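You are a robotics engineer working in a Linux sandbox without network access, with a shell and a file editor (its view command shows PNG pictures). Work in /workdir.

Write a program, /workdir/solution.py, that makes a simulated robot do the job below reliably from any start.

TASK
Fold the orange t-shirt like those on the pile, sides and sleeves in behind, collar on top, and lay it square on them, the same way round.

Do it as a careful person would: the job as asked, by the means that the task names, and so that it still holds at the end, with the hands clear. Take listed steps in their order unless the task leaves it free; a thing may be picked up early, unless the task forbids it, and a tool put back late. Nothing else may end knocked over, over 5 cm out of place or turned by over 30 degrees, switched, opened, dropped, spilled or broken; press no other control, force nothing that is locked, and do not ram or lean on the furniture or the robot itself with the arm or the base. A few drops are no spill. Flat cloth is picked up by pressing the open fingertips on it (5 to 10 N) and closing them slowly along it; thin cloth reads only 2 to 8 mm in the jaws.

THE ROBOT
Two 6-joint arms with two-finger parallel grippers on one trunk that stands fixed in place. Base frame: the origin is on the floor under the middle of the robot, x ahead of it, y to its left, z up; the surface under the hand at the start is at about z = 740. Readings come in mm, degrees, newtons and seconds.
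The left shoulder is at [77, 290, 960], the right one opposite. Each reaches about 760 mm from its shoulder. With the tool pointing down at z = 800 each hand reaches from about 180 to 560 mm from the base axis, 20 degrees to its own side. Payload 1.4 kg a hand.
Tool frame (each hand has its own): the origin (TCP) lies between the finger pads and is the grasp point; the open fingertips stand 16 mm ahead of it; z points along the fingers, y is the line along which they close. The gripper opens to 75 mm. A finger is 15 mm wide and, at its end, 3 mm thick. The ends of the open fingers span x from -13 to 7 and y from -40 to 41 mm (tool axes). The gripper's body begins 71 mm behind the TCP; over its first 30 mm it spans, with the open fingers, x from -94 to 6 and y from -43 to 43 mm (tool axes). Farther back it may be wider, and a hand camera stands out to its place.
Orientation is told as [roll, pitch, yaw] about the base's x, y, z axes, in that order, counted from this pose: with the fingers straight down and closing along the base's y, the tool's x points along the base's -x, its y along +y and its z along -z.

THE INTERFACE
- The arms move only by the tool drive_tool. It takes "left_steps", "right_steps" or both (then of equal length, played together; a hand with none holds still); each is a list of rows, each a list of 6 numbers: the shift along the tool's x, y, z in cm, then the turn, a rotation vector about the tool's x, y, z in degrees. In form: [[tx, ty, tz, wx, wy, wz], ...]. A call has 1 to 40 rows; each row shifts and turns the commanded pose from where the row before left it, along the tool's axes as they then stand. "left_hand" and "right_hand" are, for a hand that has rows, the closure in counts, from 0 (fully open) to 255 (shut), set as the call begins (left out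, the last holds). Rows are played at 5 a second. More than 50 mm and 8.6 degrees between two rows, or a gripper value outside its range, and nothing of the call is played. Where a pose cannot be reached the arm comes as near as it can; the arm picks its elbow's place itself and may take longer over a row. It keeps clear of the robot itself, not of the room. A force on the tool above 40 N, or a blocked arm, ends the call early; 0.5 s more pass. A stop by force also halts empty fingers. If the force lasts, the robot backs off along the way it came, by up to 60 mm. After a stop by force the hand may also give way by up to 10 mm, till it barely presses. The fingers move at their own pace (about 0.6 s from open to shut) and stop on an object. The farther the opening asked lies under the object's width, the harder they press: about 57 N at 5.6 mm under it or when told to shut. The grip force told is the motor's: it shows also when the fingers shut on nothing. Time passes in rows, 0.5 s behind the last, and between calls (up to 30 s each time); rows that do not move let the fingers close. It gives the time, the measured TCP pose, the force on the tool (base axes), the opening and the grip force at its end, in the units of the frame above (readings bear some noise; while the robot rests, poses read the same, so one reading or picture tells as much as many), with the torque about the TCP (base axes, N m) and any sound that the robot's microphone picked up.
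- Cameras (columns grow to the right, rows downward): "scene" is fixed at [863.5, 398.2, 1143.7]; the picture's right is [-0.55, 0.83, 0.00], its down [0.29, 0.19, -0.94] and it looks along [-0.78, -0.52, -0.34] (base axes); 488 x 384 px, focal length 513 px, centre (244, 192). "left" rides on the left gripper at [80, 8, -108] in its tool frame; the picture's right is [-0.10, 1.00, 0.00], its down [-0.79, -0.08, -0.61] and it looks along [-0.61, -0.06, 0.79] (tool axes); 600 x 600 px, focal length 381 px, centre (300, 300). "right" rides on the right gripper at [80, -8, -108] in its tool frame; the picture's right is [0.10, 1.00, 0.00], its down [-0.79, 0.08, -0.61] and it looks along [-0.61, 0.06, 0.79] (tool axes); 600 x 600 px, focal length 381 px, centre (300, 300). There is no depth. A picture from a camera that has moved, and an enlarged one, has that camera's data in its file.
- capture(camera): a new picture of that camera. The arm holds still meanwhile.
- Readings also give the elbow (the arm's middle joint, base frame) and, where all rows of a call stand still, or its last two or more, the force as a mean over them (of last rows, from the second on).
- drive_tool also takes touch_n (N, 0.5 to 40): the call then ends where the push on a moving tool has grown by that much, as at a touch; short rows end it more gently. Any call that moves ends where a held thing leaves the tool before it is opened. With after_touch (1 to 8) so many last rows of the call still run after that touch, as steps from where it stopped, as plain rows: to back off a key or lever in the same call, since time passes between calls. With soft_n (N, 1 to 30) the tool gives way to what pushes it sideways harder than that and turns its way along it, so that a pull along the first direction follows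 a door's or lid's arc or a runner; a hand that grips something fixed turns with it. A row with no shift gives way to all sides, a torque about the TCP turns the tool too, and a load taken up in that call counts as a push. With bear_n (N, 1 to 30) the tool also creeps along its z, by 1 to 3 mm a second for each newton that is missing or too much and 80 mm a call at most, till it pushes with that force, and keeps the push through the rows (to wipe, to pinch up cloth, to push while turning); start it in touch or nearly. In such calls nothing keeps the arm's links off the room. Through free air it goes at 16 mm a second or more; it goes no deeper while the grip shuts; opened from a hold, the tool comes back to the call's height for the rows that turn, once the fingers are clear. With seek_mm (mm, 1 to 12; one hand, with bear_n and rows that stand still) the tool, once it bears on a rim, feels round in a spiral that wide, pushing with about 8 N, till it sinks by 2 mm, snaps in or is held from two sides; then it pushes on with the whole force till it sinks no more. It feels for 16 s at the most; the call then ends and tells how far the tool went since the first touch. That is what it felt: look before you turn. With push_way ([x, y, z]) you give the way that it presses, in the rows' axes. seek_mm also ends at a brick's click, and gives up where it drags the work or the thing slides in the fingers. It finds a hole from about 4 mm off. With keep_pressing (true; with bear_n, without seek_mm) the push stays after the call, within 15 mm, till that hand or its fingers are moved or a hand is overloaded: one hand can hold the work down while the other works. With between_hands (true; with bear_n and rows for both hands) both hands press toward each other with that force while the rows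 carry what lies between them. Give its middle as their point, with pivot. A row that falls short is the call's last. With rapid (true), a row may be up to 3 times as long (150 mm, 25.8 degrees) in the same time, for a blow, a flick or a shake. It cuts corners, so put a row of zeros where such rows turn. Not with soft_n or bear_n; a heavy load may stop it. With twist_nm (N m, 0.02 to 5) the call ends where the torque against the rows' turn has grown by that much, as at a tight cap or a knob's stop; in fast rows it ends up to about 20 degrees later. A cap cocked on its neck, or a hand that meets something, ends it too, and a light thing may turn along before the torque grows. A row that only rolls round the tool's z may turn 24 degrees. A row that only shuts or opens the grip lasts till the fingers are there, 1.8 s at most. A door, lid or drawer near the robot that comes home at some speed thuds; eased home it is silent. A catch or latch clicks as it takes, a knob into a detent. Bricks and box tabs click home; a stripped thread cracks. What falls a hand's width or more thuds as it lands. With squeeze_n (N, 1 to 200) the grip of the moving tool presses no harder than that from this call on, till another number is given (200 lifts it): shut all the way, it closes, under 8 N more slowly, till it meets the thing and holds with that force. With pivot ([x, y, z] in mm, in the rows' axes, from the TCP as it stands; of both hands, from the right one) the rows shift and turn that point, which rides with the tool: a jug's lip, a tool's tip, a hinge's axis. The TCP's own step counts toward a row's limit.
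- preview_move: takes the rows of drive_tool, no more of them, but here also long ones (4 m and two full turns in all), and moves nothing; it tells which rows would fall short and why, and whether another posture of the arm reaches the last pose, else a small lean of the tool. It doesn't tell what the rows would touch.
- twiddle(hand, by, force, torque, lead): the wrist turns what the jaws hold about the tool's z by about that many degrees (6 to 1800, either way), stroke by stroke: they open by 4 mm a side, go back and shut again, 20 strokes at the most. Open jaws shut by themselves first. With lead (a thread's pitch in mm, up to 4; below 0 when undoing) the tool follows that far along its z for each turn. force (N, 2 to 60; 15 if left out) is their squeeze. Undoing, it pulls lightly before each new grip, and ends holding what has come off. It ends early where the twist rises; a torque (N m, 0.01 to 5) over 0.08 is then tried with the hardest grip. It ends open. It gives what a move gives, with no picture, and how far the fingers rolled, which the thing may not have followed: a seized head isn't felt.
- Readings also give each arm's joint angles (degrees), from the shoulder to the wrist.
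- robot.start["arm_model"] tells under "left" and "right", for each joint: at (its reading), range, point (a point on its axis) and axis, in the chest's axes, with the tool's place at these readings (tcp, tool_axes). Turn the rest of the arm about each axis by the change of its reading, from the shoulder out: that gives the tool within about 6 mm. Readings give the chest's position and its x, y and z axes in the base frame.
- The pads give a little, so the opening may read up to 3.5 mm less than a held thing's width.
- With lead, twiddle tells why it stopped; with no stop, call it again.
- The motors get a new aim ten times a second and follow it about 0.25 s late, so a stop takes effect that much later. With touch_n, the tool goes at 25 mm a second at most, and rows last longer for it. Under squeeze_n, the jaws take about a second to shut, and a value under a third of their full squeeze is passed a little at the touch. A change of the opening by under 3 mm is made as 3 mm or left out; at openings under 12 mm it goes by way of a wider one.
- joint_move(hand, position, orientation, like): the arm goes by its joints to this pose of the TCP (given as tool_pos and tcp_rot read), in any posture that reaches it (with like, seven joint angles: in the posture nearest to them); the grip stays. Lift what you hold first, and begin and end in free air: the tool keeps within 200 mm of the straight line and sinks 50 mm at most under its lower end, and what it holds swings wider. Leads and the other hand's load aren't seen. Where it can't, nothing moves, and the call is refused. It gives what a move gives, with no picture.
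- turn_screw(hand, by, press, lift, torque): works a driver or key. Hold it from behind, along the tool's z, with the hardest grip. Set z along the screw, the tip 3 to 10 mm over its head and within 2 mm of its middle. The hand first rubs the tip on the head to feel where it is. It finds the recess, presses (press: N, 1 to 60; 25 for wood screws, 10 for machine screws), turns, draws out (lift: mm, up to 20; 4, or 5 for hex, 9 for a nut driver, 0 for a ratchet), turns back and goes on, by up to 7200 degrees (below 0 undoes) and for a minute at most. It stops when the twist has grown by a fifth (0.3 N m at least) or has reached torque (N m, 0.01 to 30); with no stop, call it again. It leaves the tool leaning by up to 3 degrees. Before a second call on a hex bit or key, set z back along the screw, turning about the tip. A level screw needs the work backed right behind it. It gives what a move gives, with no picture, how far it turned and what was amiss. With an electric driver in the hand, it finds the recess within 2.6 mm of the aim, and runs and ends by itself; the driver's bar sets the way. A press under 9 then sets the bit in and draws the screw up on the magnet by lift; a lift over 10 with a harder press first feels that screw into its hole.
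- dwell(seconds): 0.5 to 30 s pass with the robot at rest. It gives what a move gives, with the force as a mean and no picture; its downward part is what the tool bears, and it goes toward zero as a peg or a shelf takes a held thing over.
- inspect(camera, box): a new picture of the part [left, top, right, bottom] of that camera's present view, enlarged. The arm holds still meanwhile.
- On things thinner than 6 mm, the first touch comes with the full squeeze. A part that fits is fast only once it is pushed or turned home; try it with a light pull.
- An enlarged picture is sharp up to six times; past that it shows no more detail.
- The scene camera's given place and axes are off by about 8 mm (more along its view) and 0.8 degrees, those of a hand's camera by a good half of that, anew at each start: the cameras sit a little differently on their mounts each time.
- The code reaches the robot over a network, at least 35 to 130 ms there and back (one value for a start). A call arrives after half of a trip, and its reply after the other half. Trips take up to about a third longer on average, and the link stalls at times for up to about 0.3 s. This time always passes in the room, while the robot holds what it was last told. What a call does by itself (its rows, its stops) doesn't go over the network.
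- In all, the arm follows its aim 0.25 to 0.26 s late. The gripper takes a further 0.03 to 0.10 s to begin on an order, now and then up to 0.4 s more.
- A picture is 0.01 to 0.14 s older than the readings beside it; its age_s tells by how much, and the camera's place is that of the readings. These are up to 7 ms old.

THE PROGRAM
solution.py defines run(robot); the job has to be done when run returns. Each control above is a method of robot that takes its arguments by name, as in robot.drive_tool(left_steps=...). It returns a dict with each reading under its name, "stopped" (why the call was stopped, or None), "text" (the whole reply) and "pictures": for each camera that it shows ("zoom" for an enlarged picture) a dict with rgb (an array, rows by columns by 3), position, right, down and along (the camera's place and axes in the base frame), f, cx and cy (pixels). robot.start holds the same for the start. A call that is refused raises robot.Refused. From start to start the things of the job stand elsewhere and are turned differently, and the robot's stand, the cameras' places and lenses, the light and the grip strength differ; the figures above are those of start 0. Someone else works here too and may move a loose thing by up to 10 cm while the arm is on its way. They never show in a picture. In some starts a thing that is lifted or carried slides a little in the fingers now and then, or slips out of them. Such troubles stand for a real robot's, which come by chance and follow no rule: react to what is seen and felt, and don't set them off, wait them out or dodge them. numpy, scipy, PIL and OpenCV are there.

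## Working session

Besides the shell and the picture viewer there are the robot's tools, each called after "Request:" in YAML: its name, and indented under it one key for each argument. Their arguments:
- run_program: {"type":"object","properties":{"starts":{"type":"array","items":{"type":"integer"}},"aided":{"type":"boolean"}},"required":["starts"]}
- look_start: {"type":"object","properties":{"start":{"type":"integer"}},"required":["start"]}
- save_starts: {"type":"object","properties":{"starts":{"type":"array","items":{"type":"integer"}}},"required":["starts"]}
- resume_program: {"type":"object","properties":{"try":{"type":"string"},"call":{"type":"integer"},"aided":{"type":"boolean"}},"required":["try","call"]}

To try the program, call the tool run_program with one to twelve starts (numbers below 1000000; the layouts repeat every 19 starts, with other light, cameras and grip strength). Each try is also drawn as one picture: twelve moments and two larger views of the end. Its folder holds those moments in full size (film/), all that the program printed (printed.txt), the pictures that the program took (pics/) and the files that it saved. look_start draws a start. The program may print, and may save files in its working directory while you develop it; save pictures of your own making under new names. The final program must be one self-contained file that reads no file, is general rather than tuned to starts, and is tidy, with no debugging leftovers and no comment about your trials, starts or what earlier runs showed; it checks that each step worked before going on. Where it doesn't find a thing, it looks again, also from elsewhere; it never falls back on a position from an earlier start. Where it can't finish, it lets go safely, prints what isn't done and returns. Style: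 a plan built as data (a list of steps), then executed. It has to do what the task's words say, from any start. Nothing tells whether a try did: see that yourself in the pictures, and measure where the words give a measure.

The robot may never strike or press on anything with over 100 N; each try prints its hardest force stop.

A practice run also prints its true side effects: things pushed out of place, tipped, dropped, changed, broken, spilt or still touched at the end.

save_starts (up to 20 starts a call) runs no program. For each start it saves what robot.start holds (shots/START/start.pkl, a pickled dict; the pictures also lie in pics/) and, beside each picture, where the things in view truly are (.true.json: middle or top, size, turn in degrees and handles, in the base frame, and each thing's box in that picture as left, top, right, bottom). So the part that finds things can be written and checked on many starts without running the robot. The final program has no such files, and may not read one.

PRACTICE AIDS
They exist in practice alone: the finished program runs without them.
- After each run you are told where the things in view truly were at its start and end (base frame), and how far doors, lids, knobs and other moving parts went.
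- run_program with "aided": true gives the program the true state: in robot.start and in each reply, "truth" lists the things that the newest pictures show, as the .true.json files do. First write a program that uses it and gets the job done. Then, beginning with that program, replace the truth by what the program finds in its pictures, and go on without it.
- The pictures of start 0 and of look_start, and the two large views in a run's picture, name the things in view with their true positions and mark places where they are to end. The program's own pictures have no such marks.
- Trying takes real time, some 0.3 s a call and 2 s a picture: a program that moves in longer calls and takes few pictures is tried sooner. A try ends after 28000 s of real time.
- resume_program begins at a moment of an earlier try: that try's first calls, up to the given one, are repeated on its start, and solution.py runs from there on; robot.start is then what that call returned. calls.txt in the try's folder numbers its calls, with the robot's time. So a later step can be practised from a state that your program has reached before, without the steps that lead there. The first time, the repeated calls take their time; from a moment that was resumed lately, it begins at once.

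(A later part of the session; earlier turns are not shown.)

```bash
cd /workdir; cat src/shirt.py src/look.py
```

```text
# ---------------------------------------------------------------- the shirt as seen from above
# Places on a shirt are (down, side): mm from the collar's tips toward the hem, and to the left of its middle.

def mirrored(half):
    half = np.array(half, float)
    return np.vstack([half, half[::-1] * [1, -1]])


OUTLINE = mirrored([[11, 0], [9, 38], [0, 54], [15, 66], [48, 134], [114, 248], [187, 200], [174, 161], [424, 157]])
EYE = np.array([[101.0, 33.0], [131.0, 46.5], [131.0, 18.0]])
PRINT = [EYE, EYE * [1, -1], mirrored([[135, 0], [147, 6.5]]),
         mirrored([[164, 14], [171, 25], [160, 35], [153, 55], [183, 38], [192, 16], [183, 9]])]
PRINT_MIDDLE, MIDDLE = np.array([150.0, 0.0]), np.array([212.0, 0.0])
SHIRT_LENGTH, BODY_SIDE = 424.0, 158.0
STRIP_SIDE, RIM_STEP, PRINT_FOUND = 88.0, 5.0, 0.62


class Frame:
    """A shirt's own axes on the table; the heading points toward its collar."""

    def __init__(self, place, angle, own=(0.0, 0.0)):
        self.angle, self.up, self.left = float(angle), way(angle), across(way(angle))
        self.axes = np.array([-self.up, self.left])
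        self.origin = np.asarray(place, float)[:2] - np.asarray(own) @ self.axes

    def place(self, own):
        return self.origin + np.asarray(own, float) @ self.axes

    def own(self, places):
        return (np.asarray(places)[..., :2] - self.origin) @ self.axes.T


def find_print(ink, chart):
    """The frame in which the chest print matches the dark pixels best, and how well (0 to 1)."""
    def stencil(angle, step):
        patch = Chart((-75 - step / 2,) * 2, (72, 72), step)
        frame = Frame((0, 0), angle, PRINT_MIDDLE)
        return blur(sum(patch.fill(frame.place(shape)) for shape in PRINT), 2.0 / step)

    def best_of(image, high, step, angles):
        found = []
        for angle in angles:
            mark = stencil(angle, step)
            score = 2 * cv2.matchTemplate(image, mark, cv2.TM_CCORR) / (
                cv2.matchTemplate(image ** 2, np.ones_like(mark), cv2.TM_CCORR) + (mark ** 2).sum())
            found.append((score.max(), angle, high - 72 - step * np.array(np.unravel_index(score.argmax(), score.shape))))
        return max(found, key=lambda one: one[0])

    image, high = np.pad(blur(ink, 2.0 / chart.step), 100), chart.high + 100 * chart.step
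    _, angle, place = best_of(image[::3, ::3], high, 3 * chart.step, range(0, 360, 8))
    row, column = np.maximum((high - place - 82) / chart.step, 0).astype(int)
    size = int(168 / chart.step)
    score, angle, place = best_of(image[row:row + size, column:column + size], high - chart.step * np.array([row, column]),
                                  chart.step, angle + np.arange(-7, 7.1, 0.5))
    return Frame(place, wrap(angle), PRINT_MIDDLE), float(score)


def rim_of(mask, chart):
    """Points round a mask's outer edge, evenly spaced, and the outward normal at each."""
    contour = max(cv2.findContours(mask.astype(np.uint8), cv2.RETR_EXTERNAL, cv2.CHAIN_APPROX_NONE)[0], key=len)
    line = ndimage.gaussian_filter1d(chart.place(contour[:, 0]), 3.0 / chart.step, axis=0, mode="wrap")
    length = np.r_[0.0, np.cumsum(norm(np.diff(line, axis=0)))]
    points = np.column_stack([np.interp(np.arange(0, length[-1], RIM_STEP), length, column) for column in line.T])
    return points, -across(unit(np.roll(points, -1, 0) - np.roll(points, 1, 0)))


def turned(points, angle):
    return points @ np.array([way(angle), across(way(angle))])


def fit_outline(rim, normals, guess, folded):
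    """The frame near the guess in which the rim best follows the outline of a flat shirt with those sides folded."""
    chart = chart_around((0, 0), 300)
    shape = chart.fill(Frame((0, 0), 0, MIDDLE).place(OUTLINE))
    for side in folded:
        shape &= side * chart.places()[..., 1] < STRIP_SIDE
    outline, outward_normals = rim_of(shape, chart)
    tree, place, angle = cKDTree(np.c_[rim, 25 * normals]), guess.place(MIDDLE), guess.angle
    for tolerance in (16.0, 12.0, 9.0, 9.0):
        arms = turned(outline, angle)
        gap, nearest = tree.query(np.c_[place + arms, 25 * turned(outward_normals, angle)])
        weight, normal = np.exp(-0.5 * (gap / tolerance) ** 2), normals[nearest]
        slopes = np.c_[normal, np.radians(dot(across(arms), normal))]
        change = np.linalg.solve(slopes.T * weight @ slopes + 3 * np.eye(3),
                                 slopes.T * weight @ dot(rim[nearest] - place - arms, normal))
        place, angle = place + change[:2], angle + change[2]
    return Frame(place, wrap(angle), MIDDLE)


class Cloth:
    """One patch of orange cloth in a top view."""

    def __init__(self, view, mask, folded=()):
        self.view, self.chart, self.mask = view, view.chart, mask
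        self.rim, self.normals = rim_of(mask, self.chart)
        self.middle = self.chart.place(np.argwhere(mask).mean(0)[::-1])
        self.depth = cv2.distanceTransform(mask.astype(np.uint8), cv2.DIST_L2, 5) * self.chart.step
        ink = view.ink & (self.depth > 8)
        self.front_up = ink.sum() * self.chart.step ** 2 > 600
        self.print_frame, self.print_score = find_print(ink, self.chart)
        self.frame = fit_outline(self.rim, self.normals, self.print_frame, folded) if self.print_score > PRINT_FOUND else None

    @property
    def print_offset(self):
        return self.frame.own(self.print_frame.place(PRINT_MIDDLE)) - PRINT_MIDDLE

    def unseen_rim(self):
        return self.rim[~self.chart.read(self.view.seen, self.rim + 8 * self.normals)]

    def inset(self, depth):
        """Points that lie that far inside the rim."""
        return np.vstack([rim_of(part, self.chart)[0] for part in parts_of(self.depth > depth, self.chart, 100)])

    def span(self, frame, axis, at):
        """Where the cloth begins and ends along one axis of a frame, on a line at that value of the other."""
        own = np.moveaxis(np.meshgrid(np.arange(-330.0, 520.0), at + np.arange(-8, 9, 4)), 0, -1)
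        inside = self.chart.read(self.mask, frame.place(own[..., ::-1] if axis else own))
        return np.median([line[on, 0][[0, -1]] if on.any() else [np.nan] * 2 for line, on in zip(own, inside)], 0)

    def ends(self, side):
        return self.span(self.frame, 0, side)

    def edge(self, side, down):
        """How far the cloth reaches out to one side (1 or -1)."""
        return side * self.span(self.frame, 1, down)[int(side > 0)]


def patches_of(view, table):
    """Masks of the patches of cloth on the table, largest first."""
    solid = cv2.morphologyEx(view.cloth.astype(np.uint8), cv2.MORPH_CLOSE, disc(14 / view.chart.step)) > 0
    mask = (view.cloth | solid & ~view.table) & (table.inside(view.chart.places()) > -6)
    return parts_of(cv2.morphologyEx(mask.astype(np.uint8), cv2.MORPH_OPEN, disc(2)), view.chart, 6000)


def sightings(shots, guess, z):
    """The camera's place and the print's frame at that height for each shot that shows it, from the nearest on."""
    found = []
    for shot in sorted(shots, key=lambda shot: norm(shot.position[:2] - guess)):
        view = TopView([shot], chart_around(guess, 220), z)
        near_cloth = cv2.erode(cv2.dilate(view.cloth.astype(np.uint8), disc(20)), disc(28)) > 0
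        frame, score = find_print(view.ink & near_cloth, view.chart)
        if score > PRINT_FOUND:
            found.append((shot.position, frame))
    return found


def locate_print(shots, guess, z):
    """The height near z at which the lines of sight to a print meet, and its frame there (None if none is seen)."""
    found = sightings(shots, guess, z)
    for _ in range(2):
        if len(found) > 1:
            spots = np.array([frame.place(PRINT_MIDDLE) for _, frame in found])
            lenses = np.array([lens for lens, _ in found])
            slants = (lenses[:, :2] - spots) / (lenses[:, 2:] - z)
            slants -= slants.mean(0)
            z -= (slants * spots).sum() / ((slants ** 2).sum() + 0.01)
            found = sightings(shots, guess, z)
    return z, found[0][1] if found else None


class Pile:
    """The folded shirts: a box in the frame of the top one's print."""

    def __init__(self, shots, guess, table, table_z):
        self.bottom = table_z
        self.top, self.frame = locate_print(shots, guess, table_z + 35)
        if self.frame is None:
            raise Trouble("the pile is not to be seen")
        view, below = (TopView(shots, chart_around(guess, 260), z) for z in (self.top - 4, table_z + 8))
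        view.table |= below.table
        view.cloth &= ~view.table
        face = Cloth(view, max(patches_of(view, table), key=lambda mask: view.chart.read(mask, self.frame.place(PRINT_MIDDLE))))
        self.box = np.array([np.mean([face.span(self.frame, 0, side) for side in (-50, 50)], 0),
                             np.mean([face.span(self.frame, 1, down) for down in (60, 120, 180)], 0)])
        if not (np.abs(self.gap(face.rim)).mean() < 7 and self.size.max() < 0.62 * SHIRT_LENGTH):
            raise Trouble("this cloth is not folded")

    def follow(self, shots):
        """Takes note if the shots show that the pile has been shifted."""
        for _, frame in sightings(shots, self.middle, self.top)[:1]:
            shift, turn_by = norm(frame.place(PRINT_MIDDLE) - self.frame.place(PRINT_MIDDLE)), abs(wrap(frame.angle - self.frame.angle))
            if shift < 130 and turn_by < 30 and (shift > 10 or turn_by > 4):
                self.frame = frame

    @property
    def middle(self):
        return self.frame.place(self.box.mean(1))

    @property
    def size(self):
        return np.ptp(self.box, axis=1)

    def corners(self, margin):
        level = self.frame.place(grid(*(self.box + [-margin, margin])))
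        return np.vstack([at_height(level, self.bottom), at_height(level, self.top)])

    def gap(self, places):
        """How far the places lie outside the pile."""
        out = np.abs(self.frame.own(places) - self.box.mean(1)) - self.size / 2
        return norm(np.maximum(out, 0)) + np.minimum(out.max(-1), 0)

    def floor(self, places):
        return np.where(self.gap(places) < 30, self.top, self.bottom)


# ---------------------------------------------------------------- looking at the table

CAMERA_AXES = np.array([[0.0, -0.79, -0.61], [1.0, 0.0, 0.0], [0.0, -0.61, 0.79]])


def view_quality(hand, joints, spots):
    """How well the hand's camera would see each spot, from 0 to 1."""
    lens, axes = pose_of(hand, joints, LENS)
    rays = spots - lens[:, None]
    v = rays @ (axes @ turn([0, 0, 5.7 * SIDE[hand]]) @ CAMERA_AXES)
    x, y = v[..., 0] / np.maximum(v[..., 2], 1), v[..., 1] / np.maximum(v[..., 2], 1)
    seen = (np.abs(x) < 0.74) & (y > -0.74) & (y < -0.22 + np.maximum(np.abs(x) - 0.42, 0))
    return seen * (unit(rays)[..., 2] ** 2)


def viewpoint(rig, hand, spots, seen, other):
    """Joint angles from which the hand adds most to what is seen of the spots."""
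    chance = np.random.default_rng(0)
    low, high = np.array([-100, -30, 45, 20, 35, -110]), np.array([85, 60, 120, 80, 145, 110])
    joints, now = chance.uniform(low, high, (1200, 6)), rig.joints(hand)
    for scatter in (12.0, 7.0, 4.0, 2.0):
        quality = view_quality(hand, joints, spots)
        tip = pose_of(hand, joints)[0]
        score = (np.maximum(quality, seen) + 0.25 * quality).mean(1) - np.abs(joints - now).max(1) / 1500
        score -= np.maximum(0, rig.table_z + 200 - tip[:, 2]) / 100
        top = np.argsort(-score)[:250]
        gap = np.minimum(arms_gap({hand: joints[top], OTHER[hand]: other}), trunk_gap(hand, joints[top]))
        best = joints[top[np.argsort(np.maximum(0, 70 - gap) / 100 - score[top])[:25]]]
        joints = np.r_[best, np.clip(np.repeat(best, 20, 0) + chance.normal(0, scatter, (500, 6)), low, high)]
    return best[0]


ASIDE = np.array([-5.0, -22.0, 100.0, 78.0, 90.0, 0.0])
OVERLOOK = np.array([40.0, -15.0, 90.0, 80.0, 122.0, -110.0])


def look_at(rig, places):
    """One shot of the places from each hand."""
    spots = at_height(places, rig.table_z)
    first = min(HANDS, key=lambda hand: abs(distance(hand, spots.mean(0)) - 480))
    goals = {first: viewpoint(rig, first, spots, 0.0, ASIDE)}
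    goals[OTHER[first]] = viewpoint(rig, OTHER[first], spots, view_quality(first, goals[first][None], spots), goals[first])
    rig.travel(goals, FULL_OPENING)
    return [shot for shot in map(rig.shoot, HANDS) if shot.trusted]


def around(centre, radius):
    offsets = grid(np.linspace(-1, 1, 9), np.linspace(-1, 1, 9))
    return np.asarray(centre)[:2] + offsets[norm(offsets) < 1.1] * radius


class TopView:
    """Shots joined into one view from straight above, leaving out what a box with the hidden corners covers."""

    def __init__(self, shots, chart, z, hidden=None):
        self.chart = chart
        self.rgb = np.zeros(chart.shape + (3,), np.uint8)
        self.table, self.cloth = np.zeros(chart.shape, bool), np.zeros(chart.shape, bool)
        best = np.zeros(chart.shape, np.float32)
        for shot in shots:
            steep = shot.steepness() * (True if hidden is None else ~shot.silhouette(hidden))
            kinds = np.dstack([*colours(shot.rgb), steep > 0]).astype(np.float32)
            rgb, steep, kinds = shot.laid_on(chart, z, shot.rgb, steep, kinds)
            inside = kinds[..., 2] > 0.99
            better = inside & (steep > best)
            self.rgb[better], best[better] = rgb[better], steep[better]
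            self.cloth |= inside & (kinds[..., 0] > 0.5)
            self.table |= inside & (kinds[..., 1] > 0.5)
        self.cloth &= ~self.table
        self.seen = best > 0
        red, _, blue = cv2.split(blur(self.rgb, 0.8) + 1)
        patch = np.ones((int(36 / chart.step),) * 2, np.uint8)
        self.ink = (self.seen & ~self.table & (red < 0.72 * cv2.morphologyEx(red, cv2.MORPH_CLOSE, patch))
                    & (blue / red > 1.3 * cv2.morphologyEx(blue / red, cv2.MORPH_OPEN, patch)))


def chart_around(centre, radius, step=1.0):
    return Chart(np.asarray(centre) - radius, np.asarray(centre) + radius, step)


def parts_of(mask, chart, least_area):
    """The connected parts of a mask with their holes filled, largest first."""
    contours = cv2.findContours(mask.astype(np.uint8), cv2.RETR_EXTERNAL, cv2.CHAIN_APPROX_NONE)[0]
    return [cv2.fillPoly(np.zeros(mask.shape, np.uint8), [contour], 1) > 0
            for contour in sorted(contours, key=cv2.contourArea, reverse=True)
            if cv2.contourArea(contour) * chart.step ** 2 > least_area]


class Table:
    """The table top, as far as it has been seen."""

    def __init__(self, shots, z):
        view = TopView(shots, TABLE_CHART, z)
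        parts = parts_of(cv2.morphologyEx(view.table.astype(np.uint8), cv2.MORPH_OPEN, disc(4)), TABLE_CHART, 50000)
        if not parts:
            raise Trouble("the table is not to be seen")
        top = cv2.fillPoly(np.zeros(TABLE_CHART.shape, np.uint8), [cv2.convexHull(np.argwhere(parts[0].T))], 1)
        self.depth = (ndimage.distance_transform_edt(top) - ndimage.distance_transform_edt(1 - top)) * TABLE_CHART.step

    def inside(self, places):
        """How far the places lie inside the table's edge."""
        return TABLE_CHART.read(self.depth, places)
```

```bash
cd /workdir; cat src/kin.py; cat dev/mk.sh; cat dev/hooks.py; cat dev/r1.py; cat dev/ed.py
```

```text
import collections
import itertools
import math

import cv2
import numpy as np
from scipy import ndimage
from scipy.spatial import cKDTree
from scipy.spatial.distance import cdist
from scipy.spatial.transform import Rotation

# ---------------------------------------------------------------- geometry (mm, degrees)

UP = np.array([0.0, 0.0, 1.0])


def norm(v):
    return np.linalg.norm(v, axis=-1)


def unit(v):
    v = np.asarray(v, float)
    return v / np.maximum(norm(v), 1e-9)[..., None]


def dot(a, b):
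    return (a * b).sum(-1)


def wrap(angle, period=360.0):
    return (angle + period / 2) % period - period / 2


def heading(v):
    v = np.asarray(v, float)
    return np.degrees(np.arctan2(v[..., 1], v[..., 0]))


def way(angle):
    return np.stack([np.cos(np.radians(angle)), np.sin(np.radians(angle))], -1)


def across(v):
    return np.stack([-v[..., 1], v[..., 0]], -1)


def at_height(xy, z):
    xy = np.asarray(xy, float)[..., :2]
    return np.concatenate([xy, (np.zeros(xy.shape[:-1]) + z)[..., None]], -1)


def turn(vector):
    return Rotation.from_rotvec(np.asarray(vector, float), degrees=True).as_matrix()


def turn_of(matrix):
    return Rotation.from_matrix(matrix).as_rotvec(degrees=True)


def grid(*axes):
    return np.stack(np.meshgrid(*axes, indexing="ij"), -1).reshape(-1, len(axes)).astype(float)


def disc(radius):
    size = 2 * int(round(radius)) + 1
    return cv2.getStructuringElement(cv2.MORPH_ELLIPSE, (size, size))


def blur(image, sigma):
    return cv2.GaussianBlur(np.asarray(image, np.float32), (0, 0), sigma)


# ---------------------------------------------------------------- the arms

HANDS = ("left", "right")
SIDE = {"left": 1.0, "right": -1.0}
OTHER = {"left": "right", "right": "left"}
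BASE = {hand: np.array([60.0, 300.0 * SIDE[hand], 960.0]) for hand in HANDS}
DOWN = np.diag([-1.0, 1.0, -1.0])
LOW = np.array([-148.0, -60.0, 24.0, -88.0, 12.0, -118.0])
HIGH = np.array([173.0, 118.0, 165.0, 88.0, 168.0, 118.0])
UPPER_ARM, FOREARM, FOREARM_KINK, WRIST = 264.0, 252.2, 13.76, 74.0
TCP = np.array([43.9, 0.0, 166.3])            # from the wrist's centre, in tool axes
TIP = TCP + [3.0, 0.0, 16.0]                  # between the fingertips
LENS = TCP + [80.0, 0.0, -108.0]
FULL_OPENING = 75.0


def attitude(yaw, lean, roll=0.0):
    """Tool axes: fingers down, rolled about themselves, leaned forward, then turned by yaw."""
    angles = np.stack(np.broadcast_arrays(yaw, -np.asarray(lean, float), roll), -1)
    matrix = Rotation.from_euler("ZYZ", angles.reshape(-1, 3), degrees=True).as_matrix()
    return (matrix @ DOWN).reshape(angles.shape[:-1] + (3, 3))


def links(hand, joints):
    """Shoulder, elbow, wrist joint, wrist centre and tool axes."""
    side = SIDE[hand]
    q = np.moveaxis(np.radians(joints), -1, 0)[..., None]
    out = np.concatenate([np.cos(q[0]), -side * np.sin(q[0]), 0 * q[0]], -1)

    def along(angle):
        return np.sin(angle) * out + np.cos(angle) * UP

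    pitch = q[1] + q[2] + q[3]
    shoulder = BASE[hand] + 20.0 * out
    elbow = shoulder + UPPER_ARM * along(q[1])
    wrist = elbow + FOREARM * along(q[1] + q[2] - math.radians(FOREARM_KINK))
    swing = side * (q[4] - math.pi / 2)
    z = np.cos(swing) * along(pitch) + np.sin(swing) * np.cross(UP, out)
    back = -along(pitch - math.pi / 2)
    x = np.cos(q[5]) * back - side * np.sin(q[5]) * np.cross(z, back)
    return shoulder, elbow, wrist, wrist + WRIST * along(pitch), np.stack([x, np.cross(z, x), z], -1)


def pose_of(hand, joints, point=TIP):
    *_, centre, axes = links(hand, joints)
    return centre + axes @ point, axes


def joints_for(hand, place, axes, point=TIP):
    """Joint angles for a pose; out of reach the elbow comes out beyond its range."""
    side = SIDE[hand]
    w = place - axes @ point - BASE[hand]
    out = unit(w * [1.0, 1.0, 0.0])
    x, z = axes[..., 0], axes[..., 2]
    pitch = np.arctan2(dot(z, out), z[..., 2]) % (2 * math.pi)
    swing = np.arcsin(np.clip(dot(z, np.cross(UP, out)), -1, 1))
    back = np.cos(pitch)[..., None] * out - np.sin(pitch)[..., None] * UP
    roll = np.arctan2(dot(np.cross(back, x), z), dot(back, x))
    u, v = dot(w, out) - 20.0 - WRIST * np.sin(pitch), w[..., 2] - WRIST * np.cos(pitch)
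    bend = np.arccos(np.clip((u * u + v * v - UPPER_ARM ** 2 - FOREARM ** 2) / (2 * UPPER_ARM * FOREARM), -1, 1))
    lift = np.arctan2(u, v) - np.arctan2(FOREARM * np.sin(bend), UPPER_ARM + FOREARM * np.cos(bend))
    bend = bend + math.radians(FOREARM_KINK)
    return np.degrees(np.stack([-side * np.arctan2(out[..., 1], out[..., 0]), lift, bend, pitch - lift - bend,
                                math.pi / 2 + side * swing, -side * roll], -1))


def slack(joints):
    return np.minimum(joints - LOW, HIGH - joints).min(-1)


HAND_BALLS = np.array([[0, 0, 0, 42], [0, 0, 50, 36], [0, 0, 90, 48], [25, 35, 100, 26], [25, -35, 100, 26],
                       [-25, 35, 100, 26], [-25, -35, 100, 26], [35, 15, 135, 24], [35, -15, 135, 24],
                       [44, 0, 165, 20], [75, 0, 50, 14], [130, 0, 50, 24]], float)
BALL_RADII = np.r_[[42.0] * 4, [40.0] * 4, HAND_BALLS[:, 3]]
WIDE_RADII = BALL_RADII + 6.0 * np.isin(range(len(BALL_RADII)), (2, 3, 4, 5, 7, 8))      # with more room at elbow and wrist


def balls(hand, joints):
    """Centres of spheres (BALL_RADII) that wrap the arm, the gripper and its camera."""
    shoulder, elbow, wrist, centre, axes = links(hand, joints)
    arm = [a + (b - a) * k for a, b in ((shoulder, elbow), (elbow, wrist)) for k in (0.25, 0.5, 0.75, 1.0)]
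    tool = centre[..., None, :] + np.einsum("...ij,kj->...ki", axes, HAND_BALLS[:, :3])
    return np.concatenate([np.stack(arm, -2), tool], -2)


def arms_gap(joints):
    a, b = (balls(hand, joints[hand]) for hand in HANDS)
    return (norm(a[..., :, None, :] - b[..., None, :, :]) - WIDE_RADII[:, None] - WIDE_RADII).min((-1, -2))


def trunk_distance(points):
    """Distance from the beam that carries the arms and from the post on it."""
    beam = norm(np.maximum(np.abs(points - [10.0, 0.0, 860.0]) - [135.0, 385.0, 35.0], 0))
    return np.minimum(beam, norm(points[..., :2]) - 45.0)


def trunk_gap(hand, joints):
    return (trunk_distance(balls(hand, joints)) - BALL_RADII)[..., 6:].min(-1)


def outward(hand, place):
    return heading(np.asarray(place)[..., :2] - BASE[hand][:2])


def distance(hand, place):
    return norm(np.asarray(place)[..., :2] - BASE[hand][:2])


cd /workdir; cat src/kin.py src/cal.py src/rig.py src/look.py src/shirt.py src/carry.py src/job.py src/plan.py dev/harness.py dev/hooks.py - > solution.py
# ---- dev hooks
START=int(os.getcwd().split('start')[-1].split('_')[0]) if 'start' in os.getcwd() else 0
VAR=START//19
class _P(pickle.Pickler):
    def persistent_id(s,o):
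        if isinstance(o,type) and globals().get(o.__name__) is o and o.__module__==Rig.__module__: return ('cls',o.__name__)
        if isinstance(o,(Spy,Grain)): return ('none',)
class _U(pickle.Unpickler):
    def persistent_load(s,p): return globals()[p[1]] if p[0]=='cls' else None
def dump(o,f):
    import gzip
    with gzip.open(f,'wb',1) as g: _P(g).dump(o)
def undump(f):
    import gzip
    return _U(gzip.open(f)).load()
def save(job):
    r=job.rig.robot;c=job.rig.calibration;keep=[(s.rgb,s.clear) for s in c.shots];rp=job.rig.reply;job.rig.reply={k:v for k,v in rp.items() if k!='pictures'}
    for s in c.shots: s.rgb=None
    dump((job,r.calls,r.tr),f'state_{r.calls:03d}.pkl');job.rig.reply=rp
    for s,k in zip(c.shots,keep): s.rgb=k[0]
def load_state(run,call):
    job,calls,tr=undump(f'/workdir/runs/{run}/state_{call:03d}.pkl');c=job.rig.calibration
    for s in c.shots: s.rgb=cv2.imread(s.file)
    c.grains=[Grain(s,c.table_z) for s in c.shots];return job,calls,tr
def resume(robot,run,call,folded=None):
    job,calls,tr=load_state(run,call);robot=job.rig.robot=Spy(robot);robot.calls=calls;robot.tr=tr;_RIG[0]=job.rig;_JOB[0]=job;job.folded=folded or job.folded;return job
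_JOB=[None]
def hook(cls,name):
    def deco(f):
        old=getattr(cls,name);setattr(cls,name,lambda *a,**k:f(old,*a,**k))
    return deco
@hook(Rig,'shot_of')
def _(old,s,h,p):
    x=old(s,h,p);x.file=os.path.abspath(f'shot_{len(s.calibration.shots):03d}.png');cv2.imwrite(x.file,x.rgb);return x
@hook(Job,'__init__')
def _(old,s,robot):
    old(s,Spy(robot));_RIG[0]=s.rig;_JOB[0]=s
def draw(job,view,frame=None,name=''):
    im=view.rgb.copy();ch=view.chart;t=job.rig.robot.tr
    for p in grid(range(0,1000,100),range(-800,800,100)): cv2.drawMarker(im,tuple(ch.pixel(p).astype(int).tolist()),(0,0,255) if p[0]==500 and p[1]==0 else (0,0,0),0,8,2)
    if frame is not None: cv2.polylines(im,[ch.pixel(frame.place(OUTLINE)).astype(np.int32)],True,(0,0,255),1)
    if job.pile: cv2.polylines(im,[ch.pixel(job.pile.corners(0)[[0,1,3,2]]).astype(np.int32)],True,(255,255,0),1)
    if t:
        for i,p in enumerate(t['own_corners']+[t['neck']]): cv2.putText(im,'hHsSn'[i],tuple((ch.pixel(p)+[-5,5]).astype(int).tolist()),0,.6,(255,255,255),2)
    show(im,f'{job.rig.robot.calls}{name}')
@hook(Job,'look')
def _(old,s,*a):
    old(s,*a);c=s.shirt;t=s.rig.robot.tr or {}
    log('LOOK',s.rig.robot.calls,_TAG[0][2:8],'mid',*((c.frame.place(MIDDLE),round(c.frame.angle)) if c.frame else (c.middle,)),'front',int(c.front_up),'print',round(c.print_score,2),'open',t.get('lies_open'),'top',t.get('top_z'),'held',s.edges_held[-1:],'band',int(s.band_is_flat()),
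        *(['\n  ends',*[c.ends(b).round() for b in(-68,-54,0,54,68)],'edges',*[c.span(c.frame,1,a).round() for a in range(60,410,80)],'pr',c.frame.own(c.print_frame.place(PRINT_MIDDLE))] if c.frame else []))
    draw(s,c.view,c.frame,_TAG[0][2:8]);save(s)
@hook(Job,'survey')
def _(old,s):
    try: old(s)
    finally:
        p=s.pile
        if p: log('PILE',p.middle,p.frame.angle,p.box.ravel(),round(p.top,1),'table',round(s.z,1),'WORK',*((s.work_place.place(MIDDLE),s.work_place.angle) if s.work_place else ()))
        if not s.shirt: save(s)
@hook(Carry,'pick_up')
def _(old,s,rig,*op):
    log('CARRY cost',round(float(s.cost),1),s.pinches)
    for i in s.marks: log('   ',*[np.round(stance_of(h,t[i])).astype(int) for h,t in s.tracks.items()])
    old(s,rig,*op);log('PICKED',[rig.width(h) for h in s.tracks])
def peek(rig,cams=('scene',)):
    for c in cams: show(rig.robot.capture(camera=c)['pictures'][c]['rgb'],'p'+c[0])
def final_view(job):
    draw(job,TopView(job.final,chart_around(job.pile.middle,200,.5),job.pile.top+12),None,'final');log('FINAL',job.rig.robot.tr)
def print(*a,**k): builtins.print(*a,**k);a and str(a[0]).startswith(('Trouble','Not done','The shirt')) and log('TROUBLE',*a)
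def go(job,limit=9,until=None,secs=1e9):
    for _ in range(limit):
        left=list(itertools.takewhile(lambda step: not step.is_done(job), PLAN[::-1]))[::-1]
        if not left or left[0].action is until: return True
        name=left[0].action.__name__
        if time.time()-_T0>secs+{'fold_second_side':120,'fold_and_lay':300}.get(name,0): return
        tag(f"  {name.replace('fold_','').ljust(6,'_')} real {time.time()-_T0:.0f}")
        job.attempt(getattr(Job,name))
@hook(Job,'lies_square')
def _(old,s,shots):
    p=s.pile;h,f=locate_print(shots,p.middle,p.top+30);v=TopView(shots,chart_around(p.middle,260),p.top+15);rim=rim_of(patches_of(v,s.table)[0],v.chart)[0];o=p.frame.own(rim);r=old(s,shots)
    log('PACKET',r,'rise',round(h-p.top),*((p.frame.own(f.place(PRINT_MIDDLE))-PRINT_MIDDLE,wrap(f.angle-p.frame.angle)) if f else ()),'out',round(p.gap(rim).max()),'collar/right',p.box[:,0]-o.min(0),'fold/left',o.max(0)-p.box[:,1])
    s.final=shots;final_view(s);save(s);return r
RUN=int(os.path.basename(os.getcwd())[:3]) if 'start' in os.getcwd() else 0
_ps=press_and_shut
def press_and_shut(rig,goals,opening):
    _ps(rig,goals,opening);log('PINCH',opening,*[f'{h[0]}{rig.width(h)}' for h in goals])
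@hook(Job,'fold_and_lay')
def _(old,s):
    old(s);s.laid=False
def run(robot):
    go(Job(robot),40,secs=2300)
def sub(f,a,b):
    f='/workdir/'+f;s=open(f).read();assert s.count(a)==1,(f,a,s.count(a));open(f,'w').write(s.replace(a,b))
def cut(f,a,b,new=''):
    f='/workdir/'+f;s=open(f).read();i=s.index(a);j=s.index(b,i) if b else len(s);open(f,'w').write(s[:i]+new+s[j:])
```

```bash
cd /workdir; cat dev/harness.py; cat src/cal.py; cat dev/sum.sh dev/folds.sh dev/lg.sh; cat dev/fake.py
```

```text
# ---- dev harness
import pickle,time,os,traceback,builtins
np.set_printoptions(suppress=True,linewidth=200,precision=1)
_T0=time.time(); _N=[0]; _TAG=['']; _RIG=[None]
def log(*a):
    with open('log.txt','a') as f: builtins.print(*a,file=f)
def tag(t): _TAG[0]=t; log('##',t)
def stance_of(hand, joints):
    place, axes = pose_of(hand, joints)
    yaw = heading(axes[:, 1]) - 90.0
    yaw = outward(hand, place) + wrap(yaw - outward(hand, place))
    return np.r_[place, yaw, math.degrees(math.atan2(axes[:2, 2] @ way(yaw), -axes[2, 2]))]
class Spy:
    def __init__(s,robot):
        s.r=robot;s.Refused=robot.Refused;s.start=robot.start;s.last=robot.start;s.calls=0;s.tr=None;s.note(s.start)
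    def note(s,r):
        for t in r.get('truth') or []:
            if t['name'].startswith('orange'): s.tr=t
    def drive_tool(s,**k):
        r=s.r.drive_tool(**k);s.last=r;s.calls+=1;s.note(r)
        o=f"{s.calls} real {time.time()-_T0:.0f} sim {r['time_s']} {(r['stopped'] or '')[:90]}"
        for h in HANDS:
            if h+'_steps' in k:
                g=_RIG[0];g.reply=r
                o+=f" | {h[0]}{len(k[h+'_steps'])} {np.round(stance_of(h,g.corrected(h,g.read_joints(h)))).astype(int)} miss {np.round(pose_of(h,g.joints(h))[0]-g.tip(h)).astype(int)} F {g.force(h)} w {g.width(h)}"
        log(o,*[f'{a}={b}' for a,b in k.items() if a[:4] not in('left','righ')],*[f'{a}: {b}' for a,b in r.items() if not a.startswith(('left_','right_','chest')) and 'joints allow' not in a and a not in('stopped','text','time_s','truth','pictures')])
        return r
    def keep(s,r,cam,key):
        s.calls+=1;s.note(r)
        return r
    def capture(s,camera): return s.keep(s.r.capture(camera=camera),camera,camera)
    def inspect(s,camera,box): return s.keep(s.r.inspect(camera=camera,box=box),camera,'zoom')
    def joint_move(s,**k):
        r=s.r.joint_move(**k);s.last=r;s.calls+=1;s.note(r);log(s.calls,'joint_move',r['time_s'],r[k['hand']+'_tool_pos'],k);return r
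    def dwell(s,**k):
        r=s.r.dwell(**k);s.last=r;s.calls+=1;s.note(r);return r
_V=[0]
def show(im,name=''):
    cv2.imwrite(f'view_{_V[0]:02d}_{name}.png',im[:,:,::-1]);_V[0]+=1
# ---------------------------------------------------------------- pictures and self-calibration

TABLE_Z = 740.0
GRIPPER_IN_VIEW = np.array([[0, 600], [0, 395], [150, 228], [238, 228], [238, 405], [355, 405], [355, 228],
                            [450, 228], [600, 395], [600, 600]])
FINGER_ENDS = np.array([[5.5, -39.3, 16.0], [5.5, 39.3, 16.0]]) + TCP


def colours(rgb):
    """Masks of orange cloth and of the green table top."""
    r, g, b = cv2.split(blur(rgb, 0.8))
    return (r > 1.4 * g) & (r > 2.0 * b) & (r > 35), (g > 1.15 * r + 3) & (g > 0.8 * b) & (g > 25)


def find_fingertips(rgb):
    cloth, table = colours(rgb)
    found = {}
    for finger, left in enumerate((140, 350)):
        other = (~(cloth | table))[215:315, left:left + 110].astype(np.uint8)
        other = cv2.morphologyEx(other, cv2.MORPH_OPEN, np.ones((3, 3), np.uint8))
        rows, columns = np.nonzero(other)
        if not len(rows) or not 10 < rows.min() < 78:
            continue
        top = rows.min()
        if all(4 < other[top + k].sum() < 14 + k for k in (6, 12, 20)) and np.ptp(columns[rows < top + 20]) < 34:
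            found[finger] = np.array([left + columns[rows < top + 5].mean() + 0.5, 215.0 + top])
    return found


class Chart:
    """A raster over a level rectangle: rows run toward the robot, columns to its right."""

    def __init__(self, low, high, step):
        self.high, self.step = np.asarray(high, float), step
        self.shape = tuple(int(n) for n in (self.high - low) / step)

    def places(self):
        return self.high - np.moveaxis(np.indices(self.shape, np.float32), 0, -1) * self.step

    def place(self, pixels):
        return self.high - np.asarray(pixels, float)[..., ::-1] * self.step

    def pixel(self, places):
        return ((self.high - np.asarray(places, float)[..., :2]) / self.step)[..., ::-1]

    def read(self, image, places):
        column, row = np.moveaxis(np.rint(self.pixel(places)).astype(int), -1, 0)
        return image[np.clip(row, 0, self.shape[0] - 1), np.clip(column, 0, self.shape[1] - 1)]

    def fill(self, polygon):
        corners = np.rint(self.pixel(polygon) * 8).astype(np.int32)
        return cv2.fillPoly(np.zeros(self.shape, np.uint8), [corners], 1, shift=3) > 0


TABLE_CHART = Chart((-100, -950), (1100, 950), 2.5)


def gravity_load(hand, joints):
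    """Rough torque of the arm's own weight on each joint (N m)."""
    nudged = joints + np.r_[np.eye(6), -np.eye(6)] * 0.5
    _, elbow, wrist, centre, axes = links(hand, nudged)
    energy = 9.81e-3 * (1.1 * elbow[:, 2] + wrist[:, 2] + (centre + axes @ [9.0, 0.0, 56.0])[:, 2])
    return (energy[:6] - energy[6:]) / math.radians(1)


def error_terms(hand, joints):
    """Linear map from zero offsets, sag and play to the error of each joint's reading."""
    load = gravity_load(hand, joints)
    return np.hstack([np.eye(6), -np.diag(load), -np.diag(np.tanh(load / 0.06))])


class Shot:
    """A hand camera's picture, with the best known place of the camera."""

    def __init__(self, hand, picture, joints):
        self.hand, self.joints, self.rgb = hand, joints, np.asarray(picture["rgb"], np.uint8)
        self.focal, self.centre = picture["f"], np.array([picture["cx"], picture["cy"]])
        self.position = np.array(picture["position"], float)
        self.axes = np.column_stack([picture["right"], picture["down"], picture["along"]])
        wrist, tool = pose_of(hand, joints, np.zeros(3))
        self.mount = tool.T @ (self.position - wrist), tool.T @ self.axes
        self.terms = error_terms(hand, joints)
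        self.clear = cv2.fillPoly(np.ones(self.rgb.shape[:2], np.uint8), [GRIPPER_IN_VIEW], 0)

    def camera(self, errors):
        """The camera's place and axes, given errors of the joints (6) and of its mount (6)."""
        wrist, tool = pose_of(self.hand, self.joints + errors[..., :6], np.zeros(3))
        position = wrist + np.einsum("...ij,...j->...i", tool, self.mount[0] + errors[..., 6:9])
        return position, tool @ self.mount[1] @ turn(errors[..., 9:12])

    def pixel(self, points):
        v = (points - self.position) @ self.axes
        return v[..., :2] / np.maximum(v[..., 2:], 1.0) * self.focal + self.centre

    def rays(self, pixels):
        return at_height((pixels - self.centre) / self.focal, 1.0)

    def place(self, pixels, z):
        v = self.rays(pixels) @ self.axes.T
        return self.position[:2] + v[..., :2] * (z - self.position[2]) / np.minimum(v[..., 2:], -1e-3)

    def laid_on(self, chart, z, *images):
        """The images as they would lie on a level plane at that height."""
        frame = np.column_stack([[0, -chart.step, 0], [-chart.step, 0, 0], at_height(chart.high, z) - self.position])
        lens = np.array([[self.focal, 0, self.centre[0] - 0.5], [0, self.focal, self.centre[1] - 0.5], [0, 0, 1]])
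        return [cv2.warpPerspective(image, lens @ self.axes.T @ frame, chart.shape[::-1],
                                    flags=cv2.INTER_LINEAR | cv2.WARP_INVERSE_MAP) for image in images]

    def hide_balls(self, centres, radii):
        depths = (centres - self.position) @ self.axes[:, 2]
        sizes = self.focal * radii * norm(centres - self.position) / np.maximum(depths, 1.0) ** 2
        for pixel, size, depth in zip(self.pixel(centres), sizes, depths):
            if depth > 60 and np.abs(pixel - self.centre).max() < 1.2 * self.focal:
                cv2.circle(self.clear, tuple(pixel.astype(int).tolist()), int(size), 0, -1)

    def silhouette(self, corners):
        hull = cv2.convexHull(np.clip(self.pixel(corners), -9000, 9000).astype(np.int32))
        return cv2.fillPoly(np.zeros_like(self.clear), [hull], 1) > 0

    def steepness(self):
        """For each pixel, how squarely it looks down; zero on the robot and toward the horizon."""
        size = self.rgb.shape[1::-1]
        pixels = np.stack(np.meshgrid(*(np.arange(5, n, 10) for n in size)), -1)
        down = cv2.resize((-unit(self.rays(pixels)) @ self.axes[2]).astype(np.float32), size)
        return down * (down > 0.3) * self.clear


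class Grain:
    """The mottle of the table top in one shot, seen from above."""
    PATCH = 16

    def __init__(self, shot, z):
        self.position, self.axes = shot.position, shot.axes
        table = cv2.erode((colours(shot.rgb)[1] & (shot.steepness() > 0.4)).astype(np.uint8), disc(4))
        fineness = (shot.position[2] - z) / shot.focal / TABLE_CHART.step
        light = blur(np.log(shot.rgb.sum(2, dtype=np.float32) + 10), max(0.4, 0.5 / fineness))
        light, table = shot.laid_on(TABLE_CHART, z, light, table.astype(np.float32))
        table = (table > 0.99).astype(np.float32)

        def mean(image, sigma):
            return blur(image * table, sigma) / np.maximum(blur(table, sigma), 1e-3)

        mottle = mean(light, 1.0) - mean(light, 3.0)
        table = cv2.erode(table, disc(3))
        self.mottle = mottle * table / (np.sqrt(mean(mottle ** 2, 6.0)) + 1e-3)
        self.usable = cv2.blur(table, (2 * self.PATCH,) * 2) > 0.75
        self.z = z

    def rays(self, pixels):
        v = (at_height(TABLE_CHART.place(pixels), self.z) - self.position) @ self.axes
        return v / v[:, 2:]

    def match(self, other, search):
        """Rays of both cameras that meet the same spots of the table, or None."""
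        half, edge = self.PATCH, self.PATCH + search
        spots = np.argwhere((self.usable & other.usable)[edge:-edge - 1:18, edge:-edge - 1:18]) * 18 + edge
        pairs = []
        for row, column in spots[::len(spots) // 70 + 1]:
            score = cv2.matchTemplate(other.mottle[row - edge:row + edge + 1, column - edge:column + edge + 1],
                                      self.mottle[row - half:row + half + 1, column - half:column + half + 1],
                                      cv2.TM_CCORR) / (2 * half + 1) ** 2
            y, x = np.unravel_index(score.argmax(), score.shape)
            if 0 < y < 2 * search and 0 < x < 2 * search and score[y, x] > 0.15:
                dx, dy = ((a - c) / (2 * (a - 2 * b + c)) for a, b, c in (score[y, x - 1:x + 2], score[y - 1:y + 2, x]))
                pairs.append([[column, row], [column + x + dx - search, row + y + dy - search]])
        if len(pairs) < 7:
            return None
        here, there = (np.ascontiguousarray(p) for p in np.moveaxis(np.array(pairs, np.float32), 1, 0))
        fit, good = cv2.estimateAffine2D(here, there, ransacReprojThreshold=1.6)
        if fit is None or good.sum() < max(7, 0.3 * len(pairs)) or np.abs(fit[:, :2] - np.eye(2)).max() > 0.2:
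            return None
        good = good[:, 0] > 0
        return self.rays(here[good]), other.rays(there[good])


class Calibration:
    """Finds the errors of the joint readings and camera mounts from overlapping views of the table."""
    HAND_SPREAD = np.r_[[1.3, 0.7, 1.3, 2.5, 1.7, 2.8], [0, 0.06, 0.1, 0.5, 0.4, 0], [0, 0, 0, 0.3, 0.3, 0.2],
                        [3.5] * 3, [0.4] * 3]
    SHOT_SPREAD = np.array([0.2, 0.12, 0.12, 0.15, 0.25, 0.2])
    SHARED = 2 * len(HAND_SPREAD) + 1

    def __init__(self):
        self.shots, self.grains, self.ties = [], [], {}
        self.fingertips = {(hand, finger): [] for hand in HANDS for finger in (0, 1)}
        self.values = np.zeros(self.SHARED)

    @property
    def table_z(self):
        return TABLE_Z + self.values[0]

    def part(self, hand):
        first = 1 + HANDS.index(hand) * len(self.HAND_SPREAD)
        return np.arange(first, first + len(self.HAND_SPREAD))

    def joint_error(self, hand, joints):
        return error_terms(hand, joints) @ self.values[self.part(hand)[:18]]

    def chain(self, index):
        """Linear map from all unknowns to one shot's joint errors, mount errors and table height."""
        shot = self.shots[index]
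        part = self.part(shot.hand)
        chain = np.zeros((13, len(self.values)))
        chain[:6, part[:18]] = shot.terms
        chain[6:12, part[18:]] = chain[:6, self.SHARED + 6 * index:self.SHARED + 6 * index + 6] = np.eye(6)
        chain[12, 0] = 1.0
        return chain

    def add(self, shot, fingers_open):
        self.shots.append(shot)
        self.values = np.r_[self.values, np.zeros(6)]
        index = len(self.shots) - 1
        shot.position, shot.axes = shot.camera(self.chain(index) @ self.values)
        self.grains.append(Grain(shot, self.table_z))
        if fingers_open:
            for finger, pixel in find_fingertips(shot.rgb).items():
                self.fingertips[shot.hand, finger].append(pixel)
        settled = self.settled(shot.hand)
        overlap = self.tie(index, 10 if settled else 36)
        shot.trusted = not settled or overlap < 500 or any(index in pair for pair in self.ties)
        self.solve()

    def settled(self, hand):
        return len({i for pair in self.ties for i in pair if self.shots[i].hand == hand}) >= 5

    def tie(self, index, search):
        """Ties a shot to the earlier ones that share most of the table with it, and tells how much that is."""
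        grain = self.grains[index]
        shared = [(grain.usable[::6, ::6] & other.usable[::6, ::6]).sum() for other in self.grains[:index]]
        for other in np.argsort(shared)[::-1][:5]:
            rays = grain.match(self.grains[other], search)
            if rays is not None:
                self.ties[index, int(other)] = rays
        return max(shared, default=0)

    def refine(self):
        self.grains = [Grain(shot, self.table_z) for shot in self.shots]
        self.ties = {}
        for index in range(1, len(self.shots)):
            self.tie(index, 12)
        self.solve()

    def solve(self):
        spread = np.r_[2.0, self.HAND_SPREAD, self.HAND_SPREAD, np.tile(self.SHOT_SPREAD, len(self.shots))]
        prior = 1.0 / np.maximum(spread, 1e-4) ** 2
        chains = [self.chain(index) for index in range(len(self.shots))]
        nudges = np.r_[np.zeros((1, 13)), np.eye(13) * 0.01]
        for tolerance in (40.0, 12.0, 4.0, 2.5):
            errors = [chain @ self.values + nudges for chain in chains]
            cameras = [shot.camera(e) for shot, e in zip(self.shots, errors)]
            normal, slope = np.diag(prior), prior * self.values

            def on_table(index, rays):
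                position, axes = cameras[index]
                v = rays @ axes.transpose(0, 2, 1)
                drop = TABLE_Z + errors[index][:, 12] - position[:, 2]
                spots = (position[:, None, :2] + v[..., :2] * drop[:, None, None] / v[..., 2:]).reshape(14, -1)
                return spots[0], (spots[1:] - spots[0]).T / 0.01

            for (a, b), (rays_a, rays_b) in self.ties.items():
                (spots_a, slopes_a), (spots_b, slopes_b) = on_table(a, rays_a), on_table(b, rays_b)
                miss = spots_a - spots_b
                weight = np.repeat(0.25 / (1 + (norm(miss.reshape(-1, 2)) / tolerance) ** 2), 2)
                slopes, chain = np.hstack([slopes_a, -slopes_b]), np.vstack([chains[a], chains[b]])
                used = np.flatnonzero(chain.any(0))
                slopes = slopes @ chain[:, used]
                normal[np.ix_(used, used)] += slopes.T @ (slopes * weight[:, None])
                slope[used] += slopes.T @ (weight * miss)
            for (hand, finger), pixels in self.fingertips.items():
                if pixels:
                    index = next(i for i, shot in enumerate(self.shots) if shot.hand == hand)
                    shot, e = self.shots[index], errors[index]
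                    v = np.einsum("ki,kij->kj", FINGER_ENDS[finger] - shot.mount[0] - e[:, 6:9],
                                  shot.mount[1] @ turn(e[:, 9:12]))
                    seen = v[:, :2] / v[:, 2:] * shot.focal + shot.centre
                    slopes = (seen[1:] - seen[0]).T / 0.01 @ chains[index]
                    normal += slopes.T @ slopes / 4.0
                    slope += slopes.T @ (seen[0] - np.median(pixels, 0)) / 4.0
            self.values -= np.linalg.solve(normal, slope)
        for shot, chain in zip(self.shots, chains):
            shot.position, shot.axes = shot.camera(chain @ self.values)


# usage: sum.sh RUN  -> short log of each try
cd /workdir; for d in $(ls -d runs/$1* | sort -t t -k3 -n); do echo "=== $d"; grep -h "${2:-^LOOK\|^PILE\|^TROUBLE\|^PICKED\|^FINAL}" $d/log.txt | cut -c1-${W:-170}; done
cd /workdir; for d in $(ls -d runs/$1* | sort -t t -k3 -n); do echo == $d; grep -h -A1 "^LOOK [0-9]* \(first\|second\)" $d/log.txt | grep -v '^--' | paste - - | sed 's/front.*open//; s/top.*band/b/; s/\. / /g; s/\.\]/]/g; s/  */ /g; s/\[ /[/g; s/LOOK //; s/ mid//' | cut -c1-220;  grep -h '^TROUBLE\|^PACKET' $d/log.txt | sed 's/\. / /g; s/\.\]/]/g; s/  */ /g; s/\[ /[/g'; grep -A70 "^##   and_lay" $d/log.txt | grep PICKED; done
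# usage: lg.sh RUN_startN from to  -> log between call numbers
awk -v a=$2 -v b=$3 '/^[0-9]+ real/{n=$1} n>=a-3&&n<=b&&!(/^[0-9]+ real/&&n<a)' /workdir/runs/$1/log.txt | sed 's/real [0-9]* //; s/  */ /g; s/\[ /[/g; s/miss \[[^]]*\] //g' | cut -c1-${W:-200}
# offline: work places for all layouts
import os;os.chdir('/tmp')
exec(open('/workdir/solution.py').read());log=print
L={0:(463,-353,1,215),2:(513,-203,1,265),3:(463,-253,1,215),6:(463,-203,1,215),9:(513,-303,1,265),10:(463,-303,1,215),16:(513,-253,1,265),1:(789,-134,46,204),17:(718,-205,46,104),15:(612,113,46,259),11:(148,-577,-44,259)}
def scene_of(k):
    x,y,a,e=L[k];p=Pile.__new__(Pile);p.frame=Frame((x,y),a,(112,0));p.box=np.array([[0,225.],[-92,92]]);p.top,p.bottom=776,740
    t=Table.__new__(Table);t.depth=TABLE_CHART.places()@way(a-1)-e;return t,p
def tile(ims,C,name='a'):
    ims=list(ims);H=max(i.shape[0] for i in ims);W=max(i.shape[1] for i in ims)
    ims=[cv2.copyMakeBorder(i if i.ndim==3 else np.dstack([i]*3),0,H-i.shape[0]+2,0,W-i.shape[1]+2,cv2.BORDER_CONSTANT) for i in ims]
    while len(ims)%C: ims.append(ims[0]*0)
    cv2.imwrite(f'/workdir/pics/{name}.png',np.vstack([np.hstack(ims[i:i+C]) for i in range(0,len(ims),C)])[:,:,::-1])
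def fr(f): return f'{f.place(MIDDLE).round().astype(int)}@{f.angle:.0f}'
def cost(*a):
    try: c=Carry(*a);return f'{c.cost:.0f}'+'s'*(len(c.pinches)-1)
    except Trouble as e: return f'<{e}>'
if __name__=='__main__':
  for k in L:
    t,p=scene_of(k);t0=time.time()
    try: f=find_work_place(t,p)
    except Trouble as e: print(k,e);continue
    print(k,'work',fr(f),round(time.time()-t0,1),end=' ');H=fold_hands(f.angle)
    pl={h:f.place([220,56*SIDE[h]]) for h in HANDS};st=half_fold_way(pl,740);s1=first_side(f.angle)
    ln=lambda f,s:fold_places(f,[[45,76*s],[400,76*s]],H)
    print('x2',cost(side_fold_way(*ln(f,-s1),740),p.floor),'x3',cost(st,p.floor),cost(st+laying_way(st[-1][4],p),p.floor))
    tp=turning_place(t,p,s1);print('   turn',fr(tp))
    for tw in(0,1):
        for w,nh in((250,None),(450,None),(260,H)):
            g=spreading_places(t,p,w,tw,nh)[0];sw=[station(abreast(np.array([430,50]),90,w),1205)]+spreading_way(g,w,740)
            print('    ',['away','toward'][tw],w,fr(g),cost(sw,p.floor,90,HANDS,{h:joints_for(h,np.array([430,50+SIDE[h]*w/2,1205]),attitude(0,55)) for h in HANDS}),*(['x1']+[cost(carried_fold_way(*ln(a,s),*ln(b,s),740,248+abs(76*s)),p.floor)[:45] for a,b,s in([(g,f,s1)] if tw else [(g,tp,1.66*s1),(tp,f,s1)])] if nh else []),end='')
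        print()
```

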